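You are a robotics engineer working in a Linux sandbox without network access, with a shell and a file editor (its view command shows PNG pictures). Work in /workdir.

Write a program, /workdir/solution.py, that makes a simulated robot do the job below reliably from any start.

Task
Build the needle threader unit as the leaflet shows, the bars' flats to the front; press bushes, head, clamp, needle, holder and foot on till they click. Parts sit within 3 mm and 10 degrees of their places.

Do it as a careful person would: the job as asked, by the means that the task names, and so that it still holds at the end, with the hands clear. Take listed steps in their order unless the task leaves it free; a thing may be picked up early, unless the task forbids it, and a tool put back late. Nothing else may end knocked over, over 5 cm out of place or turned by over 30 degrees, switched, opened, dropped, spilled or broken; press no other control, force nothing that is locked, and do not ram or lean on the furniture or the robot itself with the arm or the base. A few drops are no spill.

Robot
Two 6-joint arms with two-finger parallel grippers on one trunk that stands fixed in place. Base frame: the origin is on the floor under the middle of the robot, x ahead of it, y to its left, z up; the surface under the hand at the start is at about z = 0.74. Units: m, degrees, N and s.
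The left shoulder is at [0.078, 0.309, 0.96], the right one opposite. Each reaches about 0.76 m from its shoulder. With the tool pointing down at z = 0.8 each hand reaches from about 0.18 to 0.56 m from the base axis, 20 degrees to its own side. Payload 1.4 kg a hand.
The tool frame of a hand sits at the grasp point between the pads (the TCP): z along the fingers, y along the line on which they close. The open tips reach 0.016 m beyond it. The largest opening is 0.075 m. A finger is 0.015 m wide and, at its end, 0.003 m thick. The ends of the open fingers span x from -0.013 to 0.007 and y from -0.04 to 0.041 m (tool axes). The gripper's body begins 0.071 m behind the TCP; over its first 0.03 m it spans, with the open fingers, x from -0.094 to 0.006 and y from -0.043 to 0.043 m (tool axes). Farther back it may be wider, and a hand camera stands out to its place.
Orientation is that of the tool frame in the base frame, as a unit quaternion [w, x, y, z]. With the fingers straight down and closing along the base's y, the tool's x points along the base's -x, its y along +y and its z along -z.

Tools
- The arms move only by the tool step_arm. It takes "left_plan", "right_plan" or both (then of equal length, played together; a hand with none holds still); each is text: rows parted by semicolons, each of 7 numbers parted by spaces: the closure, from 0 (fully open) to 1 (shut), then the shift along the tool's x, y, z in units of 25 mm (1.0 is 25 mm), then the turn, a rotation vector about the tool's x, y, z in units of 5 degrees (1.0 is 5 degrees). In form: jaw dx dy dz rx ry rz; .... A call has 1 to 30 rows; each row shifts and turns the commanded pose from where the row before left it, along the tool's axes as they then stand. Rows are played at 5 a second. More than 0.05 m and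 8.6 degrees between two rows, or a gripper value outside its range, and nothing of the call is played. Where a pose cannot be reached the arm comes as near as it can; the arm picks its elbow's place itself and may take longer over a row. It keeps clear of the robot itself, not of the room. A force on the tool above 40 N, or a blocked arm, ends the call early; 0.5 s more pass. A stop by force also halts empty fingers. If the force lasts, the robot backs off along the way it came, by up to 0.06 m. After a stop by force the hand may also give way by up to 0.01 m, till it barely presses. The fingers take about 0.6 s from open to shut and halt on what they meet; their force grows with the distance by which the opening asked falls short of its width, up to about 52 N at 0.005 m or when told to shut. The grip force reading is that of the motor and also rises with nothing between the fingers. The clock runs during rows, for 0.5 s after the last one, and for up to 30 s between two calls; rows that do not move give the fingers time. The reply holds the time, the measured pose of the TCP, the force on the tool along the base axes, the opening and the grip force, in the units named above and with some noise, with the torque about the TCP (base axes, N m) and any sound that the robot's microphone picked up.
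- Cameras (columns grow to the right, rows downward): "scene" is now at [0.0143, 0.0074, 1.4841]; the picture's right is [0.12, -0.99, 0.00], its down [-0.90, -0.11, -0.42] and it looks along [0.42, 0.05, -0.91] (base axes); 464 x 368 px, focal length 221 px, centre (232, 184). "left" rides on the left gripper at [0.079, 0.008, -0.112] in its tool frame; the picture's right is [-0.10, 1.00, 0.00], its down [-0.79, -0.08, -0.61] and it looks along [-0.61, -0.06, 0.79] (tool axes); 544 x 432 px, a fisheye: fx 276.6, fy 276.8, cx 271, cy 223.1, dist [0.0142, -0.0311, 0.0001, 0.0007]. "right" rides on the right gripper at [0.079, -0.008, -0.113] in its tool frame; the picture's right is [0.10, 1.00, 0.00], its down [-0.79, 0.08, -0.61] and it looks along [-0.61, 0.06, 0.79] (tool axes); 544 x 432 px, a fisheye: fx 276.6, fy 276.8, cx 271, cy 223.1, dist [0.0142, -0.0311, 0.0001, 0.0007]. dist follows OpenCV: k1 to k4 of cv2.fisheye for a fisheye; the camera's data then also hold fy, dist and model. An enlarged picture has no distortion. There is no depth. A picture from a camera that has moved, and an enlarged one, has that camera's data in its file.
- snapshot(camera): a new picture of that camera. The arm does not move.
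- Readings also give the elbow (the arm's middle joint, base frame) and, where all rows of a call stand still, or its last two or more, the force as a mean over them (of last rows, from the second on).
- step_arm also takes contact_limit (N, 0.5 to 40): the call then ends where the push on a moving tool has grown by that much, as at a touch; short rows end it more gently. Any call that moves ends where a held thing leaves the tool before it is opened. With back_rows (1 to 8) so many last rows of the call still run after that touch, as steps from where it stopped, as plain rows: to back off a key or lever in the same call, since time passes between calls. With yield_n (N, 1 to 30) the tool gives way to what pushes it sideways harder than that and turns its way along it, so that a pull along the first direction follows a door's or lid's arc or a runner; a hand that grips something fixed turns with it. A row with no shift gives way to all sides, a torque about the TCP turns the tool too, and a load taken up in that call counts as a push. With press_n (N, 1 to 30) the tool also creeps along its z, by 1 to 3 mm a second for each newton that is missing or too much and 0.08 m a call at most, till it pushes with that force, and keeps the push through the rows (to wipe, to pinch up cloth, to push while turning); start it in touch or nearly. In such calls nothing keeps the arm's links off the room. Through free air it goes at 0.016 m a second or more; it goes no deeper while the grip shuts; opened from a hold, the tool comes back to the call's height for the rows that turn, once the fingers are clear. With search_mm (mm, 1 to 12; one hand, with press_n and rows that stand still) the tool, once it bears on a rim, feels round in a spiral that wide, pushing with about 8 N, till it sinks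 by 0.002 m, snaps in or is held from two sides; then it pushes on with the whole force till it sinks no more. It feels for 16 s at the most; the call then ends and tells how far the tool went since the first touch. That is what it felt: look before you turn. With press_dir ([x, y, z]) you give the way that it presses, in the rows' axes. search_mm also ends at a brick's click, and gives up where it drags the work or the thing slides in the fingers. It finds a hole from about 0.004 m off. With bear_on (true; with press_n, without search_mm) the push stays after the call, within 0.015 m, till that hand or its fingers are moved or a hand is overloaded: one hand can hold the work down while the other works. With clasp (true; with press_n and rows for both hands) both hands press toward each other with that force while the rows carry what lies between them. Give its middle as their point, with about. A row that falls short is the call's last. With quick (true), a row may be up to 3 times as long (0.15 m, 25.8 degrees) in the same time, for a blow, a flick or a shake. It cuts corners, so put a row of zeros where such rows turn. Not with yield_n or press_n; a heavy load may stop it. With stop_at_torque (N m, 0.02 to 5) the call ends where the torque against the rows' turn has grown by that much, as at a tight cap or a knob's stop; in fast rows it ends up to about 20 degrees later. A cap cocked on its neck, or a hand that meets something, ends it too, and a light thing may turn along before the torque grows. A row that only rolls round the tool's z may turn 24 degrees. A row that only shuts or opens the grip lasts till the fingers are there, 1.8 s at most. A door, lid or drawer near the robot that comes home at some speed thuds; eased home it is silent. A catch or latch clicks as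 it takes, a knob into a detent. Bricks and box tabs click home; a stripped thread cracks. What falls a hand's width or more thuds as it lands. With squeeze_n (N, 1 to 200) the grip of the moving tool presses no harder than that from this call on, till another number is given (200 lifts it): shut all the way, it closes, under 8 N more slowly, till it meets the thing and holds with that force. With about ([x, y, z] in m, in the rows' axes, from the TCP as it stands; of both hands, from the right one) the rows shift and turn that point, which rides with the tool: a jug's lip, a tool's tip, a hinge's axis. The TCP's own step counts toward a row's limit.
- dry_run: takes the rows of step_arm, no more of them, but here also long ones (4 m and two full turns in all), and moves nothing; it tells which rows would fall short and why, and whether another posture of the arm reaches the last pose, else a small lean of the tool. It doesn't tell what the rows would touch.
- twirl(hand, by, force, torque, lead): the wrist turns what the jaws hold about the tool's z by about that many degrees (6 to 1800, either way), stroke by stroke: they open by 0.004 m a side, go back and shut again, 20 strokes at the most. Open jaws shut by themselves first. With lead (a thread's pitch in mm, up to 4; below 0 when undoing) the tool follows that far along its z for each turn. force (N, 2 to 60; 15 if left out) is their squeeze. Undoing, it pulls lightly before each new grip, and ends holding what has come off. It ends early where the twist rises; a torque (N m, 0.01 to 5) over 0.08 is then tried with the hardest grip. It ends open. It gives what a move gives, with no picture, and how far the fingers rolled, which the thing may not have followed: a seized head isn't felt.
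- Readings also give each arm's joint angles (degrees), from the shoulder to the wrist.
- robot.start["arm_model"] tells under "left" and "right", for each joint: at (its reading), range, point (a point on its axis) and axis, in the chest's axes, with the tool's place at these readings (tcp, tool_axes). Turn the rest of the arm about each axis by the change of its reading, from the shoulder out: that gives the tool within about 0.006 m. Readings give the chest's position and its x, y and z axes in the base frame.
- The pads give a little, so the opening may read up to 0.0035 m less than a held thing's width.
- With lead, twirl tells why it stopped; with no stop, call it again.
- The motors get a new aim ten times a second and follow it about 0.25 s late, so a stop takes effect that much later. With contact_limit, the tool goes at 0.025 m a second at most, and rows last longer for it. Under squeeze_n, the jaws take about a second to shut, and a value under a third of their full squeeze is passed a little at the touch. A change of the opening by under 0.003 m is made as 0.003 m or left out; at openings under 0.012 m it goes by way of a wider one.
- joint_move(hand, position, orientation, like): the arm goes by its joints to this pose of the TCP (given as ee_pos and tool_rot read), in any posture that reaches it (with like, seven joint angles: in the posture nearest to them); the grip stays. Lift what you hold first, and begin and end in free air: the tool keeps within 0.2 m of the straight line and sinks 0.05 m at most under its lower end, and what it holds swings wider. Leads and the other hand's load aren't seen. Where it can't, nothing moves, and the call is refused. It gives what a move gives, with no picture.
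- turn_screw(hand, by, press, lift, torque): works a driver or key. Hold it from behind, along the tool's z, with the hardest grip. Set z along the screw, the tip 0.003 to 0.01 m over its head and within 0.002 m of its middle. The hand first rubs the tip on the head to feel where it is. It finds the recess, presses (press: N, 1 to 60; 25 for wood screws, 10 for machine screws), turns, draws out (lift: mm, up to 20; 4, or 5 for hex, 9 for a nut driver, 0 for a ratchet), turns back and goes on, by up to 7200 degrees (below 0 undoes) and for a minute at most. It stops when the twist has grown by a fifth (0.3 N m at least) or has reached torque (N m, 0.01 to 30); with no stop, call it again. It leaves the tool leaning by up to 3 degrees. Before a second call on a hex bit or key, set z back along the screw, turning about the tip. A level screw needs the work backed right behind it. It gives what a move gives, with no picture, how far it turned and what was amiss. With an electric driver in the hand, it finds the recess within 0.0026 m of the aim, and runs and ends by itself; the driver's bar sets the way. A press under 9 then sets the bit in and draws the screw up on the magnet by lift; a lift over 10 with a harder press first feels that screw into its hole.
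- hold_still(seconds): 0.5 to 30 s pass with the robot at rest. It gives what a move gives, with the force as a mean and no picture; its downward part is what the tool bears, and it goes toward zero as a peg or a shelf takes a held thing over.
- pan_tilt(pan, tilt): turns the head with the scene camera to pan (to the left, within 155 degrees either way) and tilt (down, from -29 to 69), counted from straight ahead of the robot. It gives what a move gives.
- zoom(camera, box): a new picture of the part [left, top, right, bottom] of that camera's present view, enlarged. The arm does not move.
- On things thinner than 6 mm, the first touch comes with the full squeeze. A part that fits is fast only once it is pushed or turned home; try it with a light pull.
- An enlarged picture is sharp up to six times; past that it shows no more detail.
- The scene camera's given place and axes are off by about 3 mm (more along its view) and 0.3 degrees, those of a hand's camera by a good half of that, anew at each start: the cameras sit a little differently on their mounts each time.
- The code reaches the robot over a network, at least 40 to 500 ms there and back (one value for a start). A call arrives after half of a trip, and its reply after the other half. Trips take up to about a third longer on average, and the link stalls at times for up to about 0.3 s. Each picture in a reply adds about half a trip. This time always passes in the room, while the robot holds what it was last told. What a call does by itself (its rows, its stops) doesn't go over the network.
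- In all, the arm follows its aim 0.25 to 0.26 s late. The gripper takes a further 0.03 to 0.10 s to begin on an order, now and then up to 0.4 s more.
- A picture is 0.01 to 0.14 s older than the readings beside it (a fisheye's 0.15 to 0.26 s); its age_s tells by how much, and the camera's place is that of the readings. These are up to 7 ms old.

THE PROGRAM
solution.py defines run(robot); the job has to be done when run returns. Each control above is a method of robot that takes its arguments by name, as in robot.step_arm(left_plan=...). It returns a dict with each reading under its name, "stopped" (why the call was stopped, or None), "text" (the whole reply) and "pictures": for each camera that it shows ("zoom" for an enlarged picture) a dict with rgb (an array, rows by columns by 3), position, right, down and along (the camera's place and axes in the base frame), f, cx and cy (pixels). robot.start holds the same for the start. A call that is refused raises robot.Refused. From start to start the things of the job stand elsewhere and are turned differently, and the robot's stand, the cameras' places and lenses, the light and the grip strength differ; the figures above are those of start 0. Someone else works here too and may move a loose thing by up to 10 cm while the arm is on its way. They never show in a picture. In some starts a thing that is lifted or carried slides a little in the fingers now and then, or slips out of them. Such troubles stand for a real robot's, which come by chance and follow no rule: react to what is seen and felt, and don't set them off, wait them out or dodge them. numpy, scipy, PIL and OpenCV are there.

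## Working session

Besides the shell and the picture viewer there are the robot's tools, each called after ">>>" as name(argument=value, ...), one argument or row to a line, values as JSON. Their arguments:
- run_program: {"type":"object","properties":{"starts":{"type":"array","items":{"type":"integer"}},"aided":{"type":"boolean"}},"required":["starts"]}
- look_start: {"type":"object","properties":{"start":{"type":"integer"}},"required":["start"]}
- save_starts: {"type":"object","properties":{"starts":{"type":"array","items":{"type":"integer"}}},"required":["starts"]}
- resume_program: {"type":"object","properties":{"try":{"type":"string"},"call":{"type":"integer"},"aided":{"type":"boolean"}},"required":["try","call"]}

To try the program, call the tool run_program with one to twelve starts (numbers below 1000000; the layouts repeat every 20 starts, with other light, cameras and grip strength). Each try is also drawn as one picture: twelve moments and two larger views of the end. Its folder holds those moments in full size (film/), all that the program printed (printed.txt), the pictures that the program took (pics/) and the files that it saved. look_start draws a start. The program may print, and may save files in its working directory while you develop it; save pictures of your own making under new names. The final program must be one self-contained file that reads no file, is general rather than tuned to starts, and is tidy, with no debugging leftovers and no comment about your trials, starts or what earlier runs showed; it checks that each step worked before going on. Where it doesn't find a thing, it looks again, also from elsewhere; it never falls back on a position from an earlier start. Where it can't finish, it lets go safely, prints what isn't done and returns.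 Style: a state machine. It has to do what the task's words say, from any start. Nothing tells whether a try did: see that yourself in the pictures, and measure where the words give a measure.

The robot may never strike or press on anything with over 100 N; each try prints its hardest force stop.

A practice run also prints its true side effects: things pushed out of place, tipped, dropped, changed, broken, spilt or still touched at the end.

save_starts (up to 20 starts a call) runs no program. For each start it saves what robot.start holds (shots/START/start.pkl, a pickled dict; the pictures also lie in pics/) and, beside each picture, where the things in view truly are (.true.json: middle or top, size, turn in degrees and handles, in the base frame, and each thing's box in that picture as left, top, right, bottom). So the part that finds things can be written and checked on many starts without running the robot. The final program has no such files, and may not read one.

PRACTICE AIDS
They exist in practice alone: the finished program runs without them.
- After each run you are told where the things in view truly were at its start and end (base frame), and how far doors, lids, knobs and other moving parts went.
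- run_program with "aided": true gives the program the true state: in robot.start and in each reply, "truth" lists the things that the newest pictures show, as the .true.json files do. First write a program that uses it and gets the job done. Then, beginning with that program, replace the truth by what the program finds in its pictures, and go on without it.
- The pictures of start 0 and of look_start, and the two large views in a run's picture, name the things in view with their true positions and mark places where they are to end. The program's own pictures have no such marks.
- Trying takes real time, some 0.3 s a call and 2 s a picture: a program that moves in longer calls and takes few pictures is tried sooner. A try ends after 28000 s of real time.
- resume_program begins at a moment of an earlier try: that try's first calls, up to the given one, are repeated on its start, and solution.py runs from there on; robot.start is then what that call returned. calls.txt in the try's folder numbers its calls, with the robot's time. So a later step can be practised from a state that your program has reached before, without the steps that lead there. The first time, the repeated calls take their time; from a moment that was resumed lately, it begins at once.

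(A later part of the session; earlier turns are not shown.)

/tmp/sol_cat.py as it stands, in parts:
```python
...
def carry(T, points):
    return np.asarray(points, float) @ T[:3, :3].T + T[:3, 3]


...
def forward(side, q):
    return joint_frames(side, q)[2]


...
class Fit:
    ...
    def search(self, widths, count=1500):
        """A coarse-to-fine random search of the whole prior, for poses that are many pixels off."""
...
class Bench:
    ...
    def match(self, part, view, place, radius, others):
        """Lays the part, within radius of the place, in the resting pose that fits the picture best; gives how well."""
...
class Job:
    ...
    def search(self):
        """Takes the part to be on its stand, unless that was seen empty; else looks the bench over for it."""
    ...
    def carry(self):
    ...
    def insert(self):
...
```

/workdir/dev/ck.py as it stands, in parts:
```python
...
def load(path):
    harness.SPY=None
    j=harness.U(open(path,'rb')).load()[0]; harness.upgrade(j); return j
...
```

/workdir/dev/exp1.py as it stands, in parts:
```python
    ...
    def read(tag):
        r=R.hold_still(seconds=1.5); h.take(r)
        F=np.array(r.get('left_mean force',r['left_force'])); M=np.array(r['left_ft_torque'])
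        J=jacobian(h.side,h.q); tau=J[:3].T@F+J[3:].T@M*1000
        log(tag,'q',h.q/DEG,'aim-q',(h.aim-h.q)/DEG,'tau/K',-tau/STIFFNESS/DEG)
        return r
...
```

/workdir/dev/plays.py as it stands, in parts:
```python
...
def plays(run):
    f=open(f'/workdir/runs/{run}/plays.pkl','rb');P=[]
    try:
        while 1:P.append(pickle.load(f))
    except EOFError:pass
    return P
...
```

```bash
cd /workdir; cat src/s8*.py
```

```text
# ---------------------------------------------------------------- the job

HOVER = 4.5     # how far over its gate a part is lined up
TRIES = 30      # plans and searches for one part
MISSES = 5      # attempts at a seat with one grip
TROUBLES = 25   # interrupted states in all


class Job:
    """The state machine. Each state is a method that gives the next one."""

    def __init__(self, robot):
        self.robot, self.bench = robot, Bench(robot)
        self.hands = [Hand(robot, 'left'), Hand(robot, 'right')]
        self.hand = self.part = self.pick = self.place = self.grip = self.hold = None
        self.tries = self.misses = self.releases = self.troubles = self.width = 0
        self.vacant, self.silent = [], []

    def run(self, state=None):
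        state = state or self.survey
        while state:
            try:
                state = state()
            except (Interrupted, self.robot.Refused) as trouble:
                print(f'{state.__name__} was cut short: {trouble}')
                self.troubles += 1
                state = self.report if self.troubles > 2 * TROUBLES else state if state in (self.survey, self.finish) else self.recover

    def spent(self):
        """Counts a try, and tells whether it is time to give up."""
        self.tries += 1
        return self.tries > TRIES or self.troubles > TROUBLES

    # seeing

    def held(self, hand):
        return next((part for part in self.bench.parts if part.parent is hand.tool), None)

    def holding(self):
        """Whether the fingers' gap still suits the part; on the needle they may read as shut."""
        return self.hand.gap > self.width / 2 - 0.4

    def observe(self, hand, box, free, but):
        """Fits the hand's pose, and those of the free parts, to a new picture; gives None where the bench does not bear the fit out."""
        view = hand.view(box)
        hand.tool.cov = hand.errors.predict(hand.q)
        bodies = [body for body in self.bench.things(but) if view.takes_in(body)] or [self.bench.board]
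        rods = [body for body in self.bench.rods if body.done and body in bodies]
        for body in rods:
            body.local, body.cov = body.seat, spread([0.2, 0.2, 0.05], [0.35, 0.35, 2])
        fit = Fit([view], bodies, bodies + hand.screens + [self.bench.plate], [hand.tool, *free])
        fit.solve(rods)
        support, count = fit.support([body for body in bodies if body is not self.part and body.weight > 0.2])
        if support < 0.28 and count > 150:
            for body, prior in zip(fit.free, fit.priors):
                body.local = prior
            return None
        hand.errors.correct(hand.q, hand.tool.local, fit.cov[:6, :6])
        for k, part in enumerate(free, 1):
            part.cov = fit.cov[6 * k:6 * k + 6, 6 * k:6 * k + 6]
        return fit

    def look(self, hand, places=None, size=130, free=(), but=None):
        """Corrects the poses by a picture: a whole one, or one enlarged round some places."""
        frame = self.bench.frame
        for attempt in range(3):
            if fit := self.observe(hand, None if places is None else hand.lens.box_round(places, size * (1 + attempt / 3)), free, but):
                return fit
            hand.errors.doubt()
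            frame.cov = spread([6, 6, 0.05], [0.05, 0.05, 3])
            self.observe(hand, None, [frame] if attempt else [], but)
        raise Interrupted('the pictures do not show the bench where it should be')

    def see_part(self):
        """Looks at the part that is to be picked up; tells whether the picture shows it."""
        part, loose = self.part, self.part.parent is None
        if loose:
            part.cov = part.cov + lying_spread(part.local, 0.5, 2)
        fit = self.look(self.hand, carry(part.world(), part.grip), 160, [part] if loose else [])
        if loose and tilt(part.local) < 15:
            part.local = upright(part.local)
        return fit.support([part])[0] > (1.5 * part.proof if loose else 0.25)

    def landmark(self):
        """A place beside the held part's goal that is rich in edges."""
        return carry(self.bench.frame.world(), (0, 5, 96)) if self.place.fitting else self.spot()

    def see_held(self, whole=False):
        """Looks at the held part and its goal, and notices if it has slid in the fingers; gives how well it shows."""
        hand, part = self.hand, self.part
        part.local, part.cov = self.hold
        fit = self.look(hand, None if whole else [part.world()[:3, 3] + 8 * UP, self.landmark()], 130 if self.place.fitting else 200, [part])
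        steady, other = part.local, Fit(fit.views, [part], fit.obstacles, [part])
        part.local, part.cov = self.hold[0], self.hold[1] + sliding_spread(steady)
        sliding = Fit(fit.views, [part], fit.obstacles, [part])
        sliding.solve()
        slid, step = part.local, step_between(steady, part.local)
        gained = sliding.support([part], step)
        part.local = steady
        lost = other.support([part], step)
        if gained[0] > lost[0] + 0.1 + 3 / (min(gained[1], lost[1]) + 1):
            part.local, self.hold = slid, (slid, sliding.cov + spread(0.3, 0.6))
            return sliding.support([part])[0]
        return other.support([part])[0]

    def feel_rim(self):
        """A part that bears on the gate's rim tells what the camera judges worst: how far away it is."""
        part, error = self.part, min(self.depth() - self.place.gate, 3)
        if error > 0 or error < -2.5 and part in self.bench.rods and self.place.fitting:
            sight = part.local[:3, 3] - self.hand.camera.local[:3, 3]
            part.local = pose(sight * error / -(self.hand.tool.local[2, :3] @ sight)) @ part.local
            self.hold = part.local, spread(0.25, 0.6)

    def viewpoints(self, hand):
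        x, y, _ = self.bench.board.local[:3, 3]
        return [pose((min(x - 70, 380), max(y * hand.side + across, 10) * hand.side, BOARD_HEIGHT + height), tool_axes(yaw * hand.side, 15))
                for across, height, yaw in ((110, 240, -20), (170, 200, 10))]

    def sweep(self):
        """Yields sets of pictures of the bench, each with what screens them: from the head first, then from the hands."""
        yield self.bench.overview([]), []
        for hand in self.hands:
            for goal in self.viewpoints(hand):
                self.go(hand, goal)
                whole = self.look(hand).views[0]
                yield [hand.view(whole.box_round(place, 220)) for place in self.bench.patches() if whole.contains(whole.project(place))], hand.screens
            self.park(hand)

    def unvisited(self, T):
        return all(np.linalg.norm(T[:3, 3] - place) > 10 for place in self.vacant)

    # moving

    def go(self, hand, goal, opening=None):
        """Moves the hand round the things to the goal; the fingers take a new opening at the end that has more room for that."""
        held = self.held(hand)
        spaces = [Space(self.bench.obstacles(held), tight) for tight in (False, True)]
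        if opening:
            here, there = (min(spaces[1].room(hand, T, gap, 8) for gap in np.linspace(hand.gap, opening, 5)) for T in (hand.tool.local, goal))
            if here >= there:
                opening = hand.open_to(opening)
        path = next(filter(None, (space.route(hand, goal, hand.gap, held) for space in spaces)), None)
        if path is None:
            raise Interrupted('there is no free way')
        hand.travel(path)
        if opening:
            hand.open_to(opening)

    def park(self, hand):
        if np.abs(hand.q - hand.rest).max() > 10 * DEG:
            self.go(hand, hand.errors.true_pose(hand.rest))

    def spot(self, height=0.0):
        """Where the part's origin is when it is so high over its goal."""
        return self.bench.seat_place(self.part, height) if self.place.fitting else self.place.place[:3, 3] + height * UP

    def target(self, height):
        """The tool's pose that holds the part so high over its goal."""
        return pose(self.spot(height), (self.place.tool @ inverse(self.grip))[:3, :3]) @ inverse(self.part.local)

    def depth(self):
        """How far the part is over its goal."""
        return self.part.world()[2, 3] - self.spot()[2]

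    def stations_below(self):
        """Those of the two stations at or over which the part is."""
        return [station for station in (self.pick, self.place) if np.linalg.norm((self.part.world() - station.place)[:2, 3]) < 12]

    def coax(self, height):
        """Lowers the part by the shoulder alone, and stirs it where it bears on a rim; tells whether it got below that height."""
        hand, base = self.hand, self.hand.q
        rate = -hand.miss(hand.tool.local, self.part.local[:3, 3])[1][2, 1]
        turns = hand.lead(np.ones(6), base)[1] + np.array([-0.5, *(self.depth() - height + np.array([0, 2.5, 5]))]) / rate
        for first, last in zip(turns, turns[1:]):
            if self.depth() > height:
                hand.play([base + np.eye(6)[1] * angle for angle in np.linspace(first, last, 4)])
        for radius in (0.5, 1.2, 2):
            if self.depth() > height:
                hand.wiggle(radius)
        return self.depth() <= height

    # states: finding the next part

    def survey(self):
        """Finds the board, and tunes each hand to it."""
        for hand in self.hands:
            hand.jump(hand.rest)
        if self.troubles > TROUBLES or not self.bench.find_board():
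            return self.report
        for hand in self.hands:
            hand.calibrate()
            for goal in self.viewpoints(hand):
                self.go(hand, goal)
                self.look(hand)
            self.park(hand)
        return self.choose

    def choose(self):
        self.part = next((part for part in self.bench.parts if not part.done), None)
        self.tries, self.releases, self.vacant, self.hand = 0, 0, [], None
        if self.part is None:
            return self.finish
        self.part.weight = 1
        for hand in self.hands:
            hand.clicks = 0
        return self.plan if self.part.known else self.search

    def search(self):
        """Takes the part to be on its stand, unless that was seen empty; else looks the bench over for it."""
        part, board = self.part, self.bench.board
        if self.spent():
            return self.finish
        if part.home and self.unvisited(board.local @ pose(part.home)):
            part.put(board, pose(part.home))
            return self.plan
        twins = [other for other in self.bench.parts if other.shape is part.shape and not other.done]
        for twin in twins:
            twin.parent, twin.known = None, False
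        for hand in self.hands:
            self.park(hand)
        for views, screens in self.sweep():
            for twin, place in zip(twins, filter(self.unvisited, self.bench.scan(part, views, screens))):
                twin.put(None, place)
            if part.known:
                return self.plan
        self.tries, self.vacant = self.tries + 5, []
        return self.search

    def plan(self):
        part = self.part
        if self.spent():
            return self.finish
        stations = plan_move(self.bench, self.hands, part)
        if stations is None:
            return self.miss_part
        self.pick, self.place = stations
        if part.parent is self.bench.named[part.onto]:
            self.pick = self.place
            part.local = part.local if part.yaws else pose(part.local[:3, 3])
        self.hand, self.misses = self.pick.hand, 0
        return self.approach

    def miss_part(self):
        """The part is not to be had where it was taken to be."""
        self.vacant.append(self.part.world()[:3, 3])
        return self.search

    # states: picking it up

    def approach(self):
        hand, part = self.hand, self.part
        self.park(self.hands[hand is self.hands[0]])
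        hand.jump(hand.q)
        self.go(hand, self.pick.backed(part.world() @ self.pick.grip), self.pick.opening)
        if part.parent is None:
            self.look(hand, but=part)
            return self.identify
        self.look(hand)
        self.see_part()
        return self.grasp

    def identify(self):
        """A close look at a loose part, which may be gone, or lie otherwise than it seemed from afar."""
        part, planned = self.part, self.part.local
        middle = carry(planned, sum(part.shape.bounds) / 2)
        view = self.look(self.hand, middle, 180, but=part).views[0]
        if self.bench.match(part, view, middle, 14, self.hand.screens) < 1.5 * part.proof:
            part.put(None, planned)
            return self.miss_part
        found = part.local
        if not part.yaws and found[:3, 2] @ planned[:3, 2] > 0.9:
            found = pose(found[:3, 3], turn(np.cross(planned[:3, 2], found[:3, 2])) @ planned[:3, :3])
        part.put(None, found)
        if not self.see_part():
            return self.miss_part
        change = step_between(planned, part.local) / np.repeat([2, 8 * DEG], 3)
        return self.grasp if np.abs(change).max() < min(1 + self.tries / 4, 3) else self.plan

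    def grasp(self):
        """Closes the fingers on the part. One that does not show on its stand or its seat is still felt for there."""
        hand, part, pick = self.hand, self.part, self.pick
        point, near = carry(inverse(pick.grip), part.grip), pick.backed(part.world() @ pick.grip, 14)
        hand.slide(near)
        hand.settle(near, point, 2 * np.eye(3), 4)
        hand.slide(part.world() @ pick.grip, 3)
        for attempt in range(3):
            off = hand.settle(part.world() @ pick.grip, point, pick.slack() * (1 if attempt else 1.4), 2.5 if part.yaws else 8)
            if attempt and off < 2:
                break
            seen = self.see_part()
            if part.parent is None and not seen:
                raise Interrupted(f'the {part.name} is not between the fingers')
        hand.grip(part.squeeze)
        if not pick.fits(hand.gap):
            if part.faint or not seen:
                part.known = False
                self.vacant.append(part.world()[:3, 3])
            raise Interrupted(f'the fingers closed to {hand.gap:.1f} mm')
        part.cov = part.cov + (lying_spread(part.local, 0.7, 2) if part.parent is None else spread(0, [0, 0, part.roll]))
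        self.look(hand, carry(part.world(), part.grip), 160, [part])
        part.attach(hand.tool, part.cov + spread(0.2, 0.5))
        self.grip, self.hold, self.width = pick.grip, (part.local, part.cov), hand.gap
        return self.insert if pick is self.place and self.releases % 3 else self.lift

    def lift(self):
        """Raises the part clear of its stand or its seat."""
        rise = max([8] + [station.place[2, 3] + station.rise + 3 - self.part.world()[2, 3] for station in self.stations_below()])
        self.hand.slide(raised(self.hand.tool.local, rise), 4, free=False)
        return self.carry

    # states: fitting it, or setting it down

    def carry(self):
        hand = self.hand
        self.go(hand, self.target(self.place.gate + 14))
        if self.misses:
            self.look(hand)
        else:
            self.see_held(whole=True)
        shown = self.see_held()
        return self.align if self.holding() and (hand.gap > 0.2 or shown > 0.1) else self.search

    def align(self):
        """Brings the part to a few mm short of the gate, on the arc along which the shoulder alone will lower it."""
        hand, part = self.hand, self.part
        for attempt in range(4):
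            goal, point = self.target(self.place.gate), part.local[:3, 3]
            way = unit(hand.miss(goal, point)[1][:3, 1])
            goal = pose(-HOVER * way) @ goal
            if attempt == 0:
                hand.slide(pose(-way) @ goal, 3)
            if hand.settle(goal, point, 0.5 * np.eye(3) + 1.6 * np.outer(way, way), 2.5 if part.yaws else 30) < 2 and attempt:
                break
            self.see_held()
        return self.engage

    def pressed(self):
        return self.place.fitting and self.part.press

    def engage(self):
        if self.coax(self.place.gate - 2.5):
            return self.insert
        if self.pressed() and self.depth() < self.place.gate - 1.2 + 0.4 * min(self.misses, 2):
            return self.press
        self.feel_rim()
        return self.back_off

    def insert(self):
        while self.depth() > 0.8:
            before = self.depth()
            self.hand.slide(self.target(max(before - 15, -1)), 3, free=False)
            if before - self.depth() < min(4, before / 3):
                if self.depth() < 3.5:
                    break
                if not self.coax(self.depth() - 2):
                    if self.pressed() or self.depth() < self.place.gate - 9:
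                        break
                    self.feel_rim()
                    return self.back_off
        return self.press if self.pressed() else self.release

    def press(self):
        """Pushes straight down, harder by steps. The click often comes only as the fingers open."""
        hand, part = self.hand, self.part
        base, push = hand.q, part.press + min(2 * (self.misses + self.releases), 4)
        try:
            for shares in (0.25, 0.25, 0.5, 0.5), (0.65, 0.75, 0.75, 0.75, 0.5), (0.7, 0.85, 1, 1, 1, 1, 0.75, 0.5):
                if hand.clicks <= 0:
                    hand.play([base + hand.pushing(part.local[:3, 3], share * push) for share in shares])
            hand.play([(hand.aim + hand.q) / 2, hand.q, hand.q])
        except Interrupted as stop:
            print(f'the push on the {part.name} ended: {stop}')
        if hand.clicks <= 0:
            self.see_held()
        return self.release if hand.clicks > 0 or self.depth() < 0.55 * part.gate else self.back_off

    def back_off(self):
        """Starts the fitting afresh; after too many misses the part goes back, to be gripped anew."""
        self.misses += 1
        if self.misses == MISSES:
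            self.part.failures += [self.pick.tool, self.place.tool]
            self.pick, self.place = self.place, self.pick
        if self.misses == 2 * MISSES and self.place in self.stations_below():
            self.hand.slide(self.target(0), 3, free=False)
        return self.lift if self.misses < 2 * MISSES else self.release

    def release(self):
        hand, part = self.hand, self.part
        hand.open_to(self.place.opening)
        if self.place.fitting:
            self.releases += 1
            part.put(None, pose(self.spot(), upright(part.world())[:3, :3]))
            part.attach(self.bench.named[part.onto], spread([0.3, 0.3, 2], [1, 1, 3]))
        else:
            part.put(None, settled(part, part.world()))
        hand.slide(self.place.backed(hand.tool.local))
        return self.check if self.place.fitting else self.search if part.home and self.misses >= MISSES else self.plan

    def check(self):
        """A push fit has to have clicked, and any other part to be seen at its seat."""
        hand, part = self.hand, self.part
        seated, top = part.local, carry(part.world(), (0, 0, part.shape.bounds[1][2]))
        for height in (0, 0, part.gate / 2):
            part.local, part.cov = stepped(seated, np.r_[height * UP, 0, 0, 0]), spread([0.3, 0.3, 2 + height / 1.5], [1, 1, 3])
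            fit = self.look(hand, [top + height * UP, self.landmark()], 130, [part])
            if seen := part.faint or fit.support([part])[0] > part.proof:
                break
        offset = step_between(seated, part.local)
        down = seen and offset[2] < (5 if part.faint else 2.5)
        if part.press and hand.clicks <= 0 and down and self.releases > 4:
            self.silent.append(part.name)
        elif not (hand.clicks > 0 if part.press else down):
            return self.plan if seen else self.search
        part.local, part.done, part.weight = stepped(seated, offset * [0, 0, 0, 0, 0, 1]), True, part.idle_weight
        if hand.clicks < 0:
            self.bench.push_fit_under(part).done = False
        return self.choose

    # states: troubles and the end

    def recover(self):
        """Works out from the fingers where an interrupted step has left the part."""
        hand, part = self.hand, self.part
        if hand is None:
            return self.search
        hand.wait(0.5)
        if part.parent is hand.tool:
            if self.holding():
                self.misses = self.misses if self.place.fitting else max(self.misses, MISSES - 2)
                return self.back_off
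            if self.place in self.stations_below() and self.depth() < self.place.gate:
                return self.release
            part.parent, part.known = None, False
        part.failures.append(self.pick.tool)
        for station in {self.pick, self.place}:
            if np.linalg.norm((hand.tool.local - station.tool)[:3, 3]) < 30:
                hand.open_to(station.opening)
                hand.slide(station.backed(hand.tool.local))
        return self.plan if part.known else self.search

    def finish(self):
        for hand in self.hands:
            self.park(hand)
        return self.report

    def report(self):
        missing = [part.name for part in self.bench.parts if not part.done]
        if self.silent:
            print('In place, but not heard to click: ' + ', '.join(self.silent))
        print('Not done: ' + ', '.join(missing) if missing else 'All parts are fitted.')


def sliding_spread(held):
    """The covariance, in its own axes, of a part that may slide and swivel between the pads; held is its pose in the tool's axes."""
    back = held[:3, :3].T
    shift = np.block([[back, back @ np.cross(np.eye(3), held[:3, 3] - [0, 0, 10]).T], [np.zeros((3, 3)), back]])
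    return shift @ spread([2, 0.1, 2], [0.3, 4, 0.3]) @ shift.T + spread([0, 0, 3.5], 0)


def run(robot):
    Job(robot).run()
```

```bash
cd /workdir; tail -12 src/s4*.py; head -16 src/s5*.py; cat dev/harness.py dev/full.py dev/drops.py dev/build.sh dev/scans.py dev/scantest.py dev/selfcheck.py
```

```text
        hits, chance, count = 0.0, 0.0, 0
        for view, found in self.sets:
            pixels, normals, rates = self.linearise(view, found)
            mine = np.array([body in bodies for body in self.bodies])[found['owner']]
            if step is not None:
                mine &= np.abs(np.einsum('ij,ij->i', normals, rates @ step)) > 2
            if mine.any():
                places, strengths = view.edges_across(pixels[mine], normals[mine], 12)
                hits += np.minimum((strengths * (np.abs(places) < 1.25)).sum(1), 1).sum()
                chance += strengths.sum() / 10
                count += mine.sum()
        return (hits - chance) / max(count - chance, 1), count


# ---------------------------------------------------------------- the hands

OPENING = 75.0
STIFFNESS = np.array([80, 80, 80, 10, 10, 10]) * 1000.0         # N mm per radian
LAG = np.array([[0.48, 1.45, 0.85, 1.15, 1.25, 0.8], [0.48, 1.85, 1.35, 1.2, 1.25, 0.9]]) * DEG    # how far a sliding joint trails its aim, each way
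TUG = np.array([[0.7, 1.8, 1.55, 1.75, 1.5, 1.15], [0.7, 2.3, 1.7, 1.8, 1.5, 1.1]]) * DEG        # the tug of one row that just breaks it loose
SCATTER = np.array([0.08, 0.13, 0.13, 0.14, 0.1, 0.08]) * DEG     # how much the step that follows a tug varies
BACKLASH = np.array([0.1, 0, 0, 0, 0.06, 0.03]) * DEG
FLEX = 0.04                                                      # the share of a motor's pull that shows in its reading alone
FINGER_SECTIONS = ((15.5, -3.6, 6.2, 0, 3), (4.4, -15, 6.3, 0, 4.9), (-11.7, -32, 6.3, 0.4, 7.7), (-52, -75, 7, 2.7, 23.8), (-68, -88, 7, 2.7, 24))


def drag(q):
    """How the joints' friction compares with the usual: the shoulder's grows with its load."""
import sys,os,traceback,copy
sys.path.insert(0,'/workdir/dev')
import ld
from ld import *
class Spy:
    def __init__(s,robot,n=0): s.r=robot; s.n=n; s.t=robot.start['time']; s.start=robot.start; s.Refused=robot.Refused; s.truth={}
    def __getattr__(s,name):
        f=getattr(s.r,name)
        def call(**k):
            s.n+=1; r=f(**k); s.t=r.get('time',s.t)
            tx=r.get('text','')
            if r.get('truth'): s.truth=r['truth']
            if 'left_ft_torque' in r: s.last=r
            extra=[l for l in tx.split('\n') if not l.startswith(('time','left_','right_','chest','head pan'))] if name in('step_arm','hold_still','joint_move') else []
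            ex=' | '.join(extra).strip()
            if r.get('stopped') or any(w in tx.lower() for w in ('click','thud','sound','heard','slip','left the')): log('   !!',name,r.get('stopped'),ex[:300])
            RAW.write(f'{s.n} {name} {str(k)[-160:]}\n   {ex[:300]}\n')
            return r
        return call
class P(pickle.Pickler):
    def persistent_id(s,o): return 'robot' if isinstance(o,Spy) else 'none' if isinstance(o,Shape) or (isinstance(o,np.ndarray) and o.size>100000) else None
class U(pickle.Unpickler):
    def persistent_load(s,i): return SPY if i=='robot' else None
    def find_class(s,m,n): return getattr(ld,n) if m=='ld' else super().find_class(m,n)
def log(*a): print(f'{SPY.n:4d} {SPY.t:6.1f}',*a,file=OUT,flush=True)
def deg(s): return np.asarray(s)/np.repeat([1,DEG],3)
NAMES={'shaft':'threader shaft','lever':'threader lever','rear bush':'bronze bush','front bush':'bronze bush','head':'threader head','clamp':'needle clamp','needle':'machine needle','holder':'foot holder','foot':'zigzag foot','frame':'head frame'}
SAID={}
def truth(job):
    T=SPY.truth; SPY.truth={}
    if isinstance(T,dict): T=[t for v in T.values() for t in (v if isinstance(v,list) else [v])]
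    for p in [job.bench.frame]+job.bench.parts:
        c=[t for t in T if t['name']==NAMES.get(p.name,p.name)]
        if not c or not getattr(p,'known',True): continue
        W=p.world(); m=carry(W,(p.shape.bounds[0]+p.shape.bounds[1])/2)
        t=min(c,key=lambda t:np.linalg.norm(np.array(t['centre'])*1000-m)); e=np.array(t['centre'])*1000-m
        if p is job.bench.frame and (SPY.n>20 or 'off' in SAID): SAID.setdefault('off',e)
        if 'off' not in SAID: return
        e=e-SAID['off']
        far=np.linalg.norm(e)>3.5 and len(c)>=1+('bush' in p.name) and np.linalg.norm(e-SAID.get(p.name,0))>2
        if far: SAID[p.name]=e
        if p is job.part or far: log('      MOVED' if far else '      true',p.name,e.round(1),'yaw %.0f/%.0f tilt %s/%.0f'%(t['yaw']+90,np.degrees(np.arctan2(W[1,0],W[0,0])),t.get('tilt'),np.degrees(np.arccos(min(W[2,2],1)))),np.array(t['centre'])*1000 if far else '')
def upgrade(job):
    b=job.bench; nb=Bench(SPY)
    fresh=Job(type('R',(),dict(start=pickle.load(open('/workdir/shots/0/start.pkl','rb')))))
    for old,new in zip([job,b]+job.hands,[fresh,nb]+fresh.hands):
        for k,v in vars(new).items(): vars(old).setdefault(k,v)
    for p,n in zip(b.parts,nb.parts):
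        for k,v in vars(n).items():
            if k not in('local','parent','cov','known','done','weight') and (k not in vars(p) or k in('home','seat','onto','gate','grip','width','yaws','lift','press','shape','squeeze','proof')): setattr(p,k,v)
        if p.done and p.parent is b.frame and p.onto!='frame':
            p.attach(b.named[p.onto],p.cov); p.weight=p.idle_weight
    for k in('board','stands','frame','room','plate'): getattr(b,k).shape=getattr(nb,k).shape
    for p in b.parts:
        if p.cov is None and p.parent is b.board: p.put(b.board,p.local) if p.known else None
    b.frame.seat=np.eye(4); b.rods=[b.named[r.name] for r in nb.rods]
    for h in job.hands:
        for f,sg in zip(h.fingers,(1,-1)): f.shape=finger_shape(sg)
        h.tool.shape=palm_shape(h.side); h.screens[2].shape=Shape(h.tool.shape.solids[0])
def main(robot,resume=None,stop=None,verbose=True,patch=None):
    global SPY,OUT,RAW
    OUT=open('log.txt','w'); RAW=open('raw.txt','w'); SPY=Spy(robot); os.makedirs('ov',exist_ok=True); os.makedirs('ck',exist_ok=True)
    open('cat.py','w').write(ld.SRC)
    solve=Fit.solve
    def solve2(f,loose=()):
        t0=time.time(); pre=[(b.local,b.cov) for b in f.free+list(loose)]; solve(f,loose)
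        v=f.views[0]; inn=[(b.name[:9],deg(step_between(p,b.local)).round(1).tolist()[(3 if b in loose else 0):]) for b,(p,c) in zip(f.free,pre)]
        job=JOB[0]; sp=''
        if job.part is not None and job.part in f.bodies: sp='part %.2f/%d'%f.support([job.part])
        if len(f.bodies)==1: log('      alt',sp,inn[0][1]); return
        log('   fit','W' if v.dist is not None else 'Z','all %.2f/%d'%f.support(f.bodies),sp,*[f'{n} {x}' for n,x in inn])
        truth(job)
        Image.fromarray(overlay(v,f.bodies,f.obstacles,dot=0.7)).save(f'ov/{SPY.n:04d}.jpg',quality=88)
    Fit.solve=solve2
    ose=Hand.settle
    def se(h,goal,point,*a):
        e=deg(h.miss(goal,point)[0]); n=SPY.n; r=ose(h,goal,point,*a); log('   settle',e.round(1),'%d ->'%(SPY.n-n),deg(h.miss(goal,point)[0]).round(1)); return r
    Hand.settle=se
    onu=Hand.nudge
    def nu(h,c):
        q=h.q; onu(h,c); log('      nudge',c/DEG,(h.q-q)/DEG)
    Hand.nudge=nu
    owi=Hand.wiggle
    def wi(h,r):
        d=JOB[0].depth(); T=h.tool.local; owi(h,r); log('   wiggle',r,'depth %.1f -> %.1f'%(d,JOB[0].depth()),h.tool.local[:3,3]-T[:3,3],'F',h.force)
    Hand.wiggle=wi
    osl=Hand.slide
    def sl(h,goal,*a,**k):
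        d=np.linalg.norm(goal[:3,3]-h.tool.local[:3,3]); osl(h,goal,*a,**k); log('   slide %.0f'%d,'miss',deg(h.miss(goal,np.zeros(3))[0]),'F',h.force,'gap %.1f'%h.gap)
    Hand.slide=sl
    opl=Hand.play; DATA=open('plays.pkl','wb')
    def pl(h,aims,**k):
        a0,q0,t0=h.aim.copy(),h.q.copy(),SPY.t
        try:
            opl(h,aims,**k)
            if NOW[0] in('press','engage') and sys._getframe(1).f_code.co_name!='wiggle':
                j=JOB[0]; W=j.part.world(); log('     push depth %.1f'%j.depth(),'xy',(W[:3,3]-j.bench.seat_place(j.part))[:2].round(1),'tilt',(W[:2,2]/DEG).round(1),'M',np.array(SPY.last[h.name+'_ft_torque']),'F',h.force)
        finally: pickle.dump(dict(side=h.side,a0=a0,q0=q0,aims=np.array(aims),q=h.q.copy(),t0=t0,t=SPY.t,state=NOW[0],by=sys._getframe(1).f_code.co_name,F=h.force,n=SPY.n),DATA); DATA.flush()
    Hand.play=pl
    if resume:
        job,state,n=U(open(resume,'rb')).load(); SPY.n=n; upgrade(job)
    else: job,state=Job(SPY),'survey'
    JOB[:]=[job]
    class Stop(BaseException): pass
    names=[n for n in Job.__dict__ if n in STATES]
    for nm in names:
        def wrap(nm,old):
            def f(j):
                if nm in CHECK: OUT.write(f'# real {time.time()-T0:.0f}\n'); P(open(f'ck/{SPY.n:04d}_{nm}_{(j.part.name if j.part else "").replace(" ","_")}.pkl','wb')).dump((j,nm,SPY.n))
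                if stop and stop(j,nm): raise Stop()
                info=''; NOW[0]=nm
                if nm=='approach':
                    g=lambda T:(round(np.degrees(np.arctan2(-T[0,1],T[1,1]))),round(np.degrees(np.arccos(min(-T[2,2],1)))))
                    info=f'{j.hand.name} {g(j.pick.tool)} {g(j.place.tool)} at {j.part.world()[:3,3].round()}'
                elif nm in('lift','carry','align','engage','insert','press','release','back_off'):
                    W=inverse(j.bench.frame.world())@j.part.world()
                    info=f'gap {j.hand.gap:.1f} off {W[:3,3]-j.part.seat[:3,3]} tilt {W[:2,2]/DEG} yaw {np.degrees(np.arctan2(W[1,0],W[0,0])):.1f}'
                    if nm in('lift','align'): info+=f' hold {deg(step_between(inverse(j.pick.grip),j.part.local))}'
                log(nm.upper(),j.part.name if j.part else '',info)
                try: return old(j)
                except (Interrupted,SPY.Refused) as e: log('   TROUBLE',e); raise
            f.__name__=nm
            return f
        setattr(Job,nm,wrap(nm,getattr(Job,nm)))
    if patch: patch(job)
    try: job.run(getattr(job,state))
    except Stop: log('stopped by harness')
    except Exception: log(traceback.format_exc()); print(traceback.format_exc()[-600:])
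T0=time.time(); JOB=[]; NOW=['']
STATES='survey choose search plan approach grasp lift carry align engage insert press release check recover finish report identify miss_part back_off'.split()
CHECK=('choose','plan','grasp','carry','align','press','search','recover')
import sys; sys.path.insert(0,'/workdir/dev')
import harness
def run(robot):
    harness.main(robot)
# practice only: lets go of each bush once in mid-carry, to exercise the recovery
import sys; sys.path.insert(0,'/workdir/dev')
import harness
from ld import *
def run(robot):
    rng=np.random.default_rng(int(abs(robot.start['left_ee_pos'][0])*1e4)); dropped=set()
    def patch(job):
        old=Hand.travel
        def travel(h,path,pace=20):
            if harness.NOW[0]!='carry' or job.part.name in dropped or not job.place.fitting: return old(h,path,pace)
            dropped.add(job.part.name)
            starts=[h.q]+path[:-1]; aims=[a for s,e in zip(starts,path) for a in h.leg(s,e,pace)]
            k=min(int(rng.integers(5,14)),len(aims)-1)
            h.play(aims[:k]); h.closure=0.7; h.play([aims[k]]*3); h.closure=1.0; h.play([aims[k]]*4); h.wait(0.5); h.jump(h.q)
            harness.log('   DROPPED at',h.tool.local[:3,3].round())
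            raise Interrupted('the held thing left the tool')
        Hand.travel=travel
    harness.main(robot,stop=lambda j,s:s=='plan' and 'bush' not in j.part.name,patch=patch)
#!/bin/sh
cat /workdir/src/s[0-9]*.py > /workdir/solution.py
# replays head-camera searches offline: scans.py RUNGLOB [edges]
import sys,re; sys.path.insert(0,'/workdir/dev')
import ld
from ld import *
from ck import load
def pics(run):
    """call number -> picture, for snapshot and zoom calls"""
    calls=[l.split() for l in open(run+'/calls.txt') if l[0].isdigit()]
    files=sorted(glob.glob(run+'/pics/*.json'),key=lambda f:int(f.split('/')[-1].split('_')[0]))
    files=[f for f in files if not f.endswith('true.json') and not f.split('/')[-1].startswith('000')]
    return calls,files
def get(f):
    d=json.load(open(f)); d['rgb']=np.array(Image.open(f[:-5]+'.png').convert('RGB')); return d
class Fake:
    def __init__(s,files): s.files=list(files)
    def pan_tilt(s,**k): pass
    def snapshot(s,camera): return dict(pictures={camera:get(s.files.pop(0))})
    def zoom(s,camera,box): return dict(pictures=dict(zoom=get(s.files.pop(0))))
def episodes(run):
    calls,files=pics(run)
    shots=[int(c[0]) for c in calls if c[3] in('snapshot','zoom')]
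    assert len(shots)==len(files),(len(shots),len(files))
    pans=[int(c[0]) for c in calls if c[3]=='pan_tilt']
    for ck in sorted(glob.glob(run+'/ck/*search*')):
        n=int(ck.split('/')[-1][:4]); p=[x for x in pans if n<x<n+5]
        if p:
            k=shots.index(p[0]+1); yield ck,files[k:k+7]
if __name__=='__main__':
  for run in sorted(glob.glob('/workdir/runs/'+sys.argv[1]+'*')):
    for ck,files in list(episodes(run))[:int(sys.argv[2]) if len(sys.argv)>2 else 1]:
        j=load(ck); b=j.bench; b.robot=Fake(files); part=j.part
        for t in b.parts:
            if t.shape is part.shape and not t.done: t.known=False
        views=b.overview([])
        if 'edges' in sys.argv:
            out=[]
            for a,c,nrm in (((-174,-280),(-174,280),(1,0)),((120,-280),(120,280),(1,0)),((-160,-306),(110,-306),(0,1)),((-160,296),(110,296),(0,1))):
                offs=np.arange(-16,16.1,.5); prof=0;cnt=0
                for v in views:
                    P=np.c_[np.linspace(a,c,80),np.full(80,.2)][:,None]+offs[:,None]*np.r_[nrm,0]
                    u=v.project(carry(b.board.local,P)); ok=v.contains(u,1).all(1)
                    if ok.any():
                        im=cv2.remap(v.image,(u[ok]-.5).astype(np.float32),None,cv2.INTER_LINEAR); prof=prof+((im[...,1]-im[...,0])/(im[...,1]+im[...,0]+1)).sum(0)
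                g=np.abs(np.diff(prof)) if np.ndim(prof) else [0]; out.append(np.dot(a,nrm)+offs[np.argmax(g)]+.25)
            print(run[-3:],out); continue
        M=b.match; Q=[]
        def m(*a):
            q=M(*a); Q.append((round(q,2),part.local[:3,3].round().astype(int).tolist(),int(tilt(part.local)))); return q
        b.match=m; t0=time.time(); b.scan(part,views,[])
        Q.sort(reverse=True); Q=[q for k,q in enumerate(Q) if all(np.linalg.norm(np.subtract(q[1],p[1]))>22 for p in Q[:k])]
        print(run[-3:],ck.split('/')[-1][:-4],'%.0fs'%(time.time()-t0),*[f'{q} {p[0]},{p[1]},{p[2]}/{t};' for q,p,t in Q[:5]])
import sys; sys.path.insert(0,'/workdir/dev')
from scans import *
TR={}
for f in glob.glob('/workdir/runs/03[16]_*/pics/*.true.json')+glob.glob('/workdir/shots/*/pics/000_*.true.json'):
    no=int(re.search(r'(?:start|shots/)(\d+)',f).group(1))%20
    if '/000_' not in f: continue
    for t in json.load(open(f))['things']:
        if t['name']=='bronze bush':
            c=np.array(t['centre'])*1000; L=TR.setdefault(no,[])
            if all(np.linalg.norm(c-o[0])>5 for o in L): L.append((c,t.get('tilt',0)))
for run in sorted(sum((glob.glob('/workdir/runs/'+p+'*') for p in sys.argv[1:]),[])):
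    try: ck,files=list(episodes(run))[0]
    except Exception as e: continue
    no=int(run.split('start')[1]); j=load(ck); b=j.bench; b.robot=Fake(files); part=j.part
    sh=[t for t in json.load(open(f'/workdir/shots/{no%20}/pics/000_scene.true.json'))['things'] if t['name']=='threader shaft'][0]
    off=b.board.local[:3,3]-np.r_[np.array(sh['centre'][:2])*1000-[70,135],753]
    views=b.overview([]); M=b.match; Q=[]
    def m(*a):
        q=M(*a); Q.append((round(q,2),carry(part.local,(0,0,8.5))-off,int(tilt(part.local)))); return q
    b.match=m; t0=time.time(); found=b.scan(part,views,[])
    Q.sort(key=lambda q:-q[0]-0.08*(q[2]<10)); Q=[q for k,q in enumerate(Q) if all(np.linalg.norm(q[1]-p[1])>22 for p in Q[:k])]
    out=[]
    for q,p,t in Q[:4]:
        c,tt=min(TR[no%20],key=lambda o:np.linalg.norm(o[0]-p)); d=np.linalg.norm(c-p)
        if d<20: out.append(f'{q} OK' if d<6.5 and abs(t-(tt or 0))<25 else f'{q} BAD{(p-c).round()}{t}/{tt}')
        elif q>0.12: out.append(f'({q} {p[0]:.0f},{p[1]:.0f}/{t})')
    print(no,len(TR[no%20]),'%.0fs'%(time.time()-t0),*out,flush=True)
import sys; sys.path.insert(0,'/workdir/dev')
from ld import *
def run(robot):
    b=Bench(robot); rng=np.random.default_rng(0); out=[]
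    for h in (Hand(robot,'left'),Hand(robot,'right')):
        h.jump(joints(h.side,pose((330,300*h.side,900),tool_axes(0,10)))); n=0
        while n<250:
            T=pose((rng.uniform(170,300),h.side*rng.uniform(-60,480),rng.uniform(745,900)),tool_axes(rng.uniform(-140,140),rng.uniform(-30,50)))
            q=joints(h.side,T)
            if joint_margin(q)<3: continue
            g=b.plate.shape.gap(h.tool.shape,T,60)
            if not -8<g<45: continue
            n+=1; P=[forward(h.side,h.aim),pose((330,T[1,3],T[2,3]),T[:3,:3]),T]
            rows=[step_between(*p)/np.repeat([25,5*DEG],3) for p in zip(P,P[1:])]
            try: t=robot.dry_run(**{h.name+'_plan':'; '.join(' '.join(f'{v:.4f}' for v in (0.7,*r)) for r in rows)})['text']
            except robot.Refused as e: t='REF '+str(e)
            out.append((h.side,T,g,t))
    pickle.dump(out,open('self.pkl','wb'))
```

```bash
cd /workdir; cat dev/ld.py dev/ck.py dev/ed.py; cat > /tmp/keep.py <<'E'
import sys; sys.path.insert(0,'/workdir/dev')
from ld import *
def trunk(T):
    p=carry(T,np.linspace((-73,0,-67),(-31,0,-42),5))
    return np.linalg.norm(p-np.c_[np.full(5,130),p[:,1].clip(-415,415),np.full(5,828)],axis=1).min()-100
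D=pickle.load(open('/workdir/runs/041_start0/self.pkl','rb'))
A=np.array([(trunk(T),'meet' in t or 'body' in t) for s,T,g,t in D])
for lo,hi in ((-99,-20),(-20,-10),(-10,-5),(-5,0),(0,5),(5,10),(10,20),(20,99)):
    m=(A[:,0]>=lo)&(A[:,0]<hi); print(lo,hi,m.sum(),A[m,1].sum())
for run in sorted(glob.glob('/workdir/runs/03[1-9]_*')+glob.glob('/workdir/runs/040_*')):
    try: f=open(run+'/plays.pkl','rb')
    except: continue
    best={}
    while True:
        try: d=pickle.load(f)
        except: break
        t=trunk(forward(d['side'],d['q']))
        if t<12: 
            k=d['state']
            if t<best.get(k,(99,))[0]: best[k]=(round(t,1),d['n'],forward(d['side'],d['q'])[:3,3].round().tolist())
    if best: print(run[-12:],best)
E
python3 /tmp/keep.py
```

```text
import glob,pickle,json,time,sys
from PIL import Image, ImageDraw
SRC=''.join(open(f).read() for f in sorted(glob.glob('/workdir/src/s[0-9]*.py')))
open('/tmp/sol_cat.py','w').write(SRC)
exec(compile(SRC,'/tmp/sol_cat.py','exec'))
np.set_printoptions(precision=2,suppress=True,linewidth=200)
def overlay(view,bodies,obst=None,scale=1,dot=0,col=None,gain=1):
    im=cv2.resize(np.clip(view.rgb*float(gain),0,255).astype(np.uint8),None,fx=scale,fy=scale,interpolation=cv2.INTER_CUBIC)
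    s=view.samples(bodies,bodies if obst is None else obst)
    if len(s['owner']):
        u=view.project(s['points'])
        pl,st=view.edges_across(*view.linearise(s['points'],s['along'],[],[])[:2],4)
        hit=(st*(np.abs(pl)<1.25)).sum(1)>0.3
        for p,h in zip(u*scale-0.5,hit):
            c=col or ((0,255,0) if h else (255,0,0))
            if dot: cv2.circle(im,(int(p[0]*16),int(p[1]*16)),int(dot*16),c,-1,cv2.LINE_AA,4)
            else: im[int(round(p[1])),int(round(p[0]))]=c
    return im
def tile(ims,cols,path,labels=None):
    H=max(i.shape[0] for i in ims);W=max(i.shape[1] for i in ims)
    M=np.zeros((H*((len(ims)+cols-1)//cols),W*cols,3),np.uint8)
    for k,i in enumerate(ims):
        y,x=(k//cols)*H,(k%cols)*W; M[y:y+i.shape[0],x:x+i.shape[1]]=i
        cv2.putText(M,str(labels[k] if labels else k),(x+3,y+14),0,0.5,(255,0,255),1,cv2.LINE_AA)
    Image.fromarray(M).save(path)
def kit_bodies(place,shapes=None):
    S=shapes or make_shapes(); kit=Body('kit',pose(place))
    return kit,[Body(n,pose(HOMES.get(n,(0,0,0))),kit,s) for n,s in S.items() if n in HOMES or n in('mat','frame','stands')]
def group_views(g,sel=None):
    C=camera_pose(g['pics'][0][1]); tool=Body('h',C@pose((0,0,130))); cam=Body('c',pose((0,0,-130)),tool); tool.cov=spread(6,3.5)
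    return tool,cam,[View(c,cam,inverse(C)@camera_pose(c)) for n,c in g['pics']]
def tri(obs):
    A=0;b=0
    for v,u in obs:
        d=v.rays(np.array([u],float))[0]; M=np.eye(3)-np.outer(d,d); A=A+M; b=b+M@v.world()[:3,3]
    X=np.linalg.solve(A,b); return X,max(np.linalg.norm(v.project(X)-u) for v,u in obs)
def tool_pose(st,side):
    q=st[side+'_tool_rot']; return pose(np.array(st[side+'_ee_pos'])*1000,Rotation.from_quat([*q[1:],q[0]]).as_matrix())
import sys; sys.path.insert(0,'/workdir/dev')
import ld, harness
from ld import *
def load(path):
    harness.SPY=None
    j=harness.U(open(path,'rb')).load()[0]; harness.upgrade(j); return j
def worst(sp,h,T,op,held=None):
    pieces=[('f',f.shape,T@pose((0,s*op/2,0))) for f,s in zip(h.fingers,(1,-1))]+[('palm',h.tool.shape,T)]+([('held',held.shape,T@held.local)] if held else [])
    return min((round(float(bd.shape.gap(s,bk@pl,40))-(5 if n=='palm' else 0),1),n,bd.name) for n,s,pl in pieces for bd,bk in zip(sp.bodies,sp.frames))
def sub(f,a,b):
    f=f if '/' in f else __import__('glob').glob(f'/workdir/src/{f}*.py')[0]
    s=open(f).read(); assert s.count(a)==1,(f,s.count(a),a); open(f,'w').write(s.replace(a,b))
-99 -20 42 38.0
-20 -10 39 38.0
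-10 -5 30 27.0
-5 0 24 17.0
0 5 32 12.0
5 10 44 3.0
10 20 64 2.0
20 99 224 21.0
031_start200 {'grasp': (np.float64(-0.9), 664, [227.0, -131.0, 778.0]), 'lift': (np.float64(3.3), 687, [229.0, -131.0, 798.0])}
031_start203 {'approach': (np.float64(0.9), 645, [227.0, -204.0, 804.0]), 'grasp': (np.float64(-4.1), 648, [225.0, -186.0, 787.0]), 'lift': (np.float64(2.2), 698, [228.0, -175.0, 803.0])}
031_start213 {'approach': (np.float64(4.7), 669, [230.0, -0.0, 804.0]), 'grasp': (np.float64(-0.1), 712, [229.0, -28.0, 780.0]), 'lift': (np.float64(4.1), 718, [230.0, -25.0, 802.0])}
031_start215 {'approach': (np.float64(-1.8), 590, [224.0, -150.0, 805.0]), 'grasp': (np.float64(-6.4), 597, [223.0, -127.0, 781.0]), 'lift': (np.float64(1.7), 643, [228.0, -123.0, 805.0])}
031_start217 {'approach': (np.float64(-8.5), 209, [179.0, 68.0, 783.0])}
036_start305 {'approach': (np.float64(7.9), 101, [187.0, 136.0, 788.0])}
036_start309 {'grasp': (np.float64(-2.6), 540, [226.0, -180.0, 781.0]), 'lift': (np.float64(4.1), 544, [230.0, -180.0, 804.0])}
036_start311 {'approach': (np.float64(4.0), 542, [228.0, 51.0, 804.0]), 'grasp': (np.float64(1.8), 547, [229.0, 23.0, 781.0]), 'lift': (np.float64(6.0), 555, [230.0, 23.0, 806.0])}
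036_start317 {'approach': (np.float64(2.7), 97, [226.0, -65.0, 803.0]), 'grasp': (np.float64(-17.2), 106, [214.0, -45.0, 779.0]), 'lift': (np.float64(-6.6), 112, [219.0, -43.0, 804.0])}
038_start413 {'grasp': (np.float64(2.5), 613, [230.0, -27.0, 782.0]), 'lift': (np.float64(6.8), 616, [231.0, -27.0, 805.0])}
038_start415 {'grasp': (np.float64(-7.4), 617, [222.0, -124.0, 783.0]), 'lift': (np.float64(-0.3), 623, [226.0, -123.0, 805.0])}
039_start425 {'approach': (np.float64(10.1), 38, [229.0, 137.0, 816.0]), 'grasp': (np.float64(-0.5), 49, [226.0, 139.0, 783.0]), 'lift': (np.float64(2.1), 53, [225.0, 140.0, 804.0])}
039_start429 {'grasp': (np.float64(-2.0), 550, [226.0, -193.0, 789.0]), 'approach': (np.float64(2.2), 547, [228.0, -207.0, 804.0]), 'lift': (np.float64(1.7), 560, [228.0, -182.0, 800.0])}
039_start431 {'grasp': (np.float64(1.2), 575, [228.0, 23.0, 782.0]), 'lift': (np.float64(6.9), 577, [230.0, 21.0, 806.0])}
039_start433 {'grasp': (np.float64(0.4), 640, [229.0, -28.0, 782.0]), 'approach': (np.float64(3.4), 635, [228.0, -1.0, 804.0]), 'lift': (np.float64(4.5), 645, [230.0, -28.0, 804.0])}
039_start435 {'approach': (np.float64(-0.7), 546, [225.0, -150.0, 807.0])}
039_start437 {'approach': (np.float64(4.9), 39, [230.0, -65.0, 802.0]), 'grasp': (np.float64(-16.5), 53, [217.0, -45.0, 774.0]), 'lift': (np.float64(-4.9), 64, [221.0, -44.0, 801.0])}
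040_start449 {'approach': (np.float64(-2.4), 183, [215.0, -253.0, 815.0]), 'grasp': (np.float64(-15.0), 188, [210.0, -296.0, 789.0]), 'lift': (np.float64(-9.9), 196, [210.0, -294.0, 808.0])}
040_start451 {'approach': (np.float64(5.0), 41, [226.0, 163.0, 813.0]), 'grasp': (np.float64(-0.2), 50, [228.0, 148.0, 780.0]), 'lift': (np.float64(3.3), 56, [229.0, 149.0, 801.0])}
040_start457 {'approach': (np.float64(7.0), 39, [231.0, -63.0, 803.0]), 'grasp': (np.float64(-20.1), 50, [212.0, -47.0, 773.0]), 'lift': (np.float64(-8.6), 57, [217.0, -42.0, 800.0])}
```

```bash
cd /workdir; cat > /tmp/miss.py <<'E'
import glob,re,numpy as np
A=[]
for run in sorted(glob.glob('/workdir/runs/03[6-9]_*')+glob.glob('/workdir/runs/040_*')):
    try: L=open(run+'/log.txt').read().split('\n')
    except: continue
    st=''
    for l in L:
        m=re.match(r'\s*\d+\s+[\d.]+ ([A-Z_]+) (.*)',l)
        if m: st=m.group(1); pt=m.group(2)[:14]
        m=re.search(r'slide (\d+) miss \[(.*?)\]',l)
        if m and st not in('LIFT','INSERT','BACK_OFF'):
            v=np.array(m.group(2).split(),float); A.append((np.linalg.norm(v[:3]),run[-12:],st,pt,l[:100]))
A.sort(reverse=True); print(len(A),np.percentile([a[0] for a in A],[50,90,99,99.9]))
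for a in A[:25]: print('%.1f'%a[0],*a[1:])
E
python3 /tmp/miss.py; grep -n "meet\|out of reach" runs/040_start449/raw.txt | head -5 | cut -c1-400; grep -l "would meet" runs/03[6-9]*/raw.txt runs/040*/raw.txt
```

```text
1868 [ 1.75198451  3.36312941  5.28115319 13.00817277]
34.2 040_start449 GRASP rear bush    89  167.1    slide 34 miss [ -0.91  -8.71 -33.04   0.01  -0.33  -2.43] F [0.1 1.  0.2] gap 30.1
23.1 040_start449 GRASP rear bush    59  134.2    slide 35 miss [ -0.9   -6.69 -22.12   0.06  -0.33  -2.76] F [ 0.5 -0.3 -0.7] gap 30.1
11.5 039_start435 GRASP needle   635 1296.3    slide 21 miss [ -5.45  -0.73 -10.05  -0.13   1.36  -0.14] F [-3.5 -0.5  4. ] gap 52.0
9.2 036_start311 GRASP lever   345  655.9    slide 15 miss [ 7.25 -0.65  5.61  0.03 -1.09 -0.09] F [-0.4 -0.5  0.1] gap 56.2
8.1 039_start431 GRASP lever   376  702.5    slide 13 miss [ 6.02 -0.79  5.4  -0.02 -0.85 -0.3 ] F [-0.2  0.2  0.6] gap 56.1
7.3 039_start422 GRASP clamp   644 1386.5    slide 21 miss [-1.37  3.34 -6.3   0.85  0.83  0.08] F [-0.6  0.9  1.4] gap 39.5
7.1 039_start435 GRASP needle   641 1305.3    slide 14 miss [-3.36 -0.55 -6.23 -0.19  0.6  -0.44] F [-1.8 -0.8  3.8] gap 52.0
6.7 036_start308 ALIGN lever gap 41.1  422  736.1    slide 11 miss [ 3.64 -2.25  5.15 -0.53 -0.72  0.12] F [-1.4  0.6  0.1] gap 41.1
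6.6 036_start301 GRASP foot   632 1098.9    slide 12 miss [-0.87  2.95 -5.85  0.49  0.53  0.23] F [-0.8  2.   0.3] gap 29.4
6.5 036_start302 RELEASE foot gap 14.9   773 1463.7    slide 35 miss [-2.55 -2.52 -5.47 -0.74  0.74 -0.23] F [-0.3  1.1  0.1] gap 29.9
6.3 036_start308 RELEASE clamp gap 25.2  746 1227.5    slide 35 miss [ 1.49 -3.64 -4.9  -0.5   0.84 -0.45] F [1.1 0.8 0.3] gap 39.1
5.8 038_start419 RELEASE presser bar ga  189  317.7    slide 35 miss [-4.01  2.17 -3.52  0.52  0.54 -0.04] F [ 2.6 -1.  -0.1] gap 20.6
5.7 039_start434 GRASP shaft   200  363.9    slide 14 miss [-4.26  0.1  -3.79  0.07  0.99 -0.12] F [-0.1  0.1  0.5] gap 20.6
5.5 040_start459 GRASP front bush   177  263.4    slide 18 miss [ 1.8  -1.15  5.11  0.19 -0.54 -0.11] F [2.6 1.1 0. ] gap 29.9
5.5 036_start316 RELEASE head gap 7.6 o  745 1385.0    slide 35 miss [ 0.93  1.33  5.29  0.27 -0.47  0.14] F [-1.3 -1.9 -0.9] gap 22.3
5.5 039_start434 GRASP needle bar   162  289.1    slide 14 miss [-4.08  2.76 -2.42  0.63  0.66  0.28] F [-0.4 -0.8  0.8] gap 20.6
5.4 036_start310 GRASP clamp   509 1045.0    slide 21 miss [-5.01  0.59 -2.05  0.27  0.73 -0.07] F [-0.6  0.   0.2] gap 38.5
5.4 039_start438 RELEASE presser bar ga  147  258.0    slide 35 miss [-2.01  0.14 -5.03  0.22  0.51  0.11] F [ 0.8 -0.6  0.1] gap 20.7
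5.3 036_start314 ALIGN stop collar ga  428  858.0    slide 8 miss [ 2.23 -2.06  4.4  -0.39 -0.63 -0.04] F [-0.6 -0.2  0. ] gap 9.7
5.2 036_start310 GRASP foot   630 1290.3    slide 14 miss [-3.69  1.94 -3.19  0.33  0.34 -0.09] F [0.1 0.8 0. ] gap 29.5
5.2 036_start308 ALIGN clamp gap 25.2  631 1067.2    slide 8 miss [ 3.05  0.63  4.19  0.24 -0.42 -0.43] F [-1.8 -2.3  0.1] gap 25.2
5.2 036_start302 RELEASE stop collar ga  536 1026.0    slide 35 miss [ 4.16  0.08  3.11 -0.35 -0.83  0.14] F [ 0.8 -0.4 -0.7] gap 24.7
5.2 036_start312 RELEASE clamp gap 25.1  546  993.3    slide 35 miss [-0.62  1.39 -4.95 -0.42  0.47  0.04] F [ 0.6  0.4 -0.7] gap 39.1
5.1 036_start312 ALIGN presser bar ga  147  251.8    slide 5 miss [ 1.07  2.17  4.54  0.5  -0.72  0.08] F [2.1 0.2 0.2] gap 5.6
5.1 036_start302 ALIGN presser bar ga  182  322.5    slide 4 miss [ 1.19  2.34  4.41  0.63 -0.69  0.07] F [2.5 2.1 0.7] gap 5.6
116:   right hand out of reach, approached as far as the arm can: row 5 (row 5: the arm would meet the robot's body; short by 0.004 m and 1.0 degrees) | right joints allow a turn about the tool's z of: [40.0, 0.0]
120:   right hand out of reach, approached as far as the arm can: row 1 (row 1: the arm would meet the robot's body; short by 0.011 m and 1.0 degrees) | right joints allow a turn about the tool's z of: [40.0, 0.0]
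124:   right hand out of reach, approached as far as the arm can: row 1 (row 1: the arm would meet the robot's body; short by 0.014 m and 1.0 degrees) | right joints allow a turn about the tool's z of: [40.0, 0.0]
128:   right hand out of reach, approached as far as the arm can: row 1 (row 1: the arm would meet the robot's body; short by 0.016 m and 2.0 degrees) | right joints allow a turn about the tool's z of: [40.0, 0.0]
132:   right hand out of reach, approached as far as the arm can: row 1 (row 1: the arm would meet the robot's body; short by 0.019 m and 2.0 degrees) | right joints allow a turn about the tool's z of: [40.0, 0.0]
runs/036_start311/raw.txt
runs/039_start431/raw.txt
runs/039_start437/raw.txt
runs/040_start449/raw.txt
runs/040_start457/raw.txt
```

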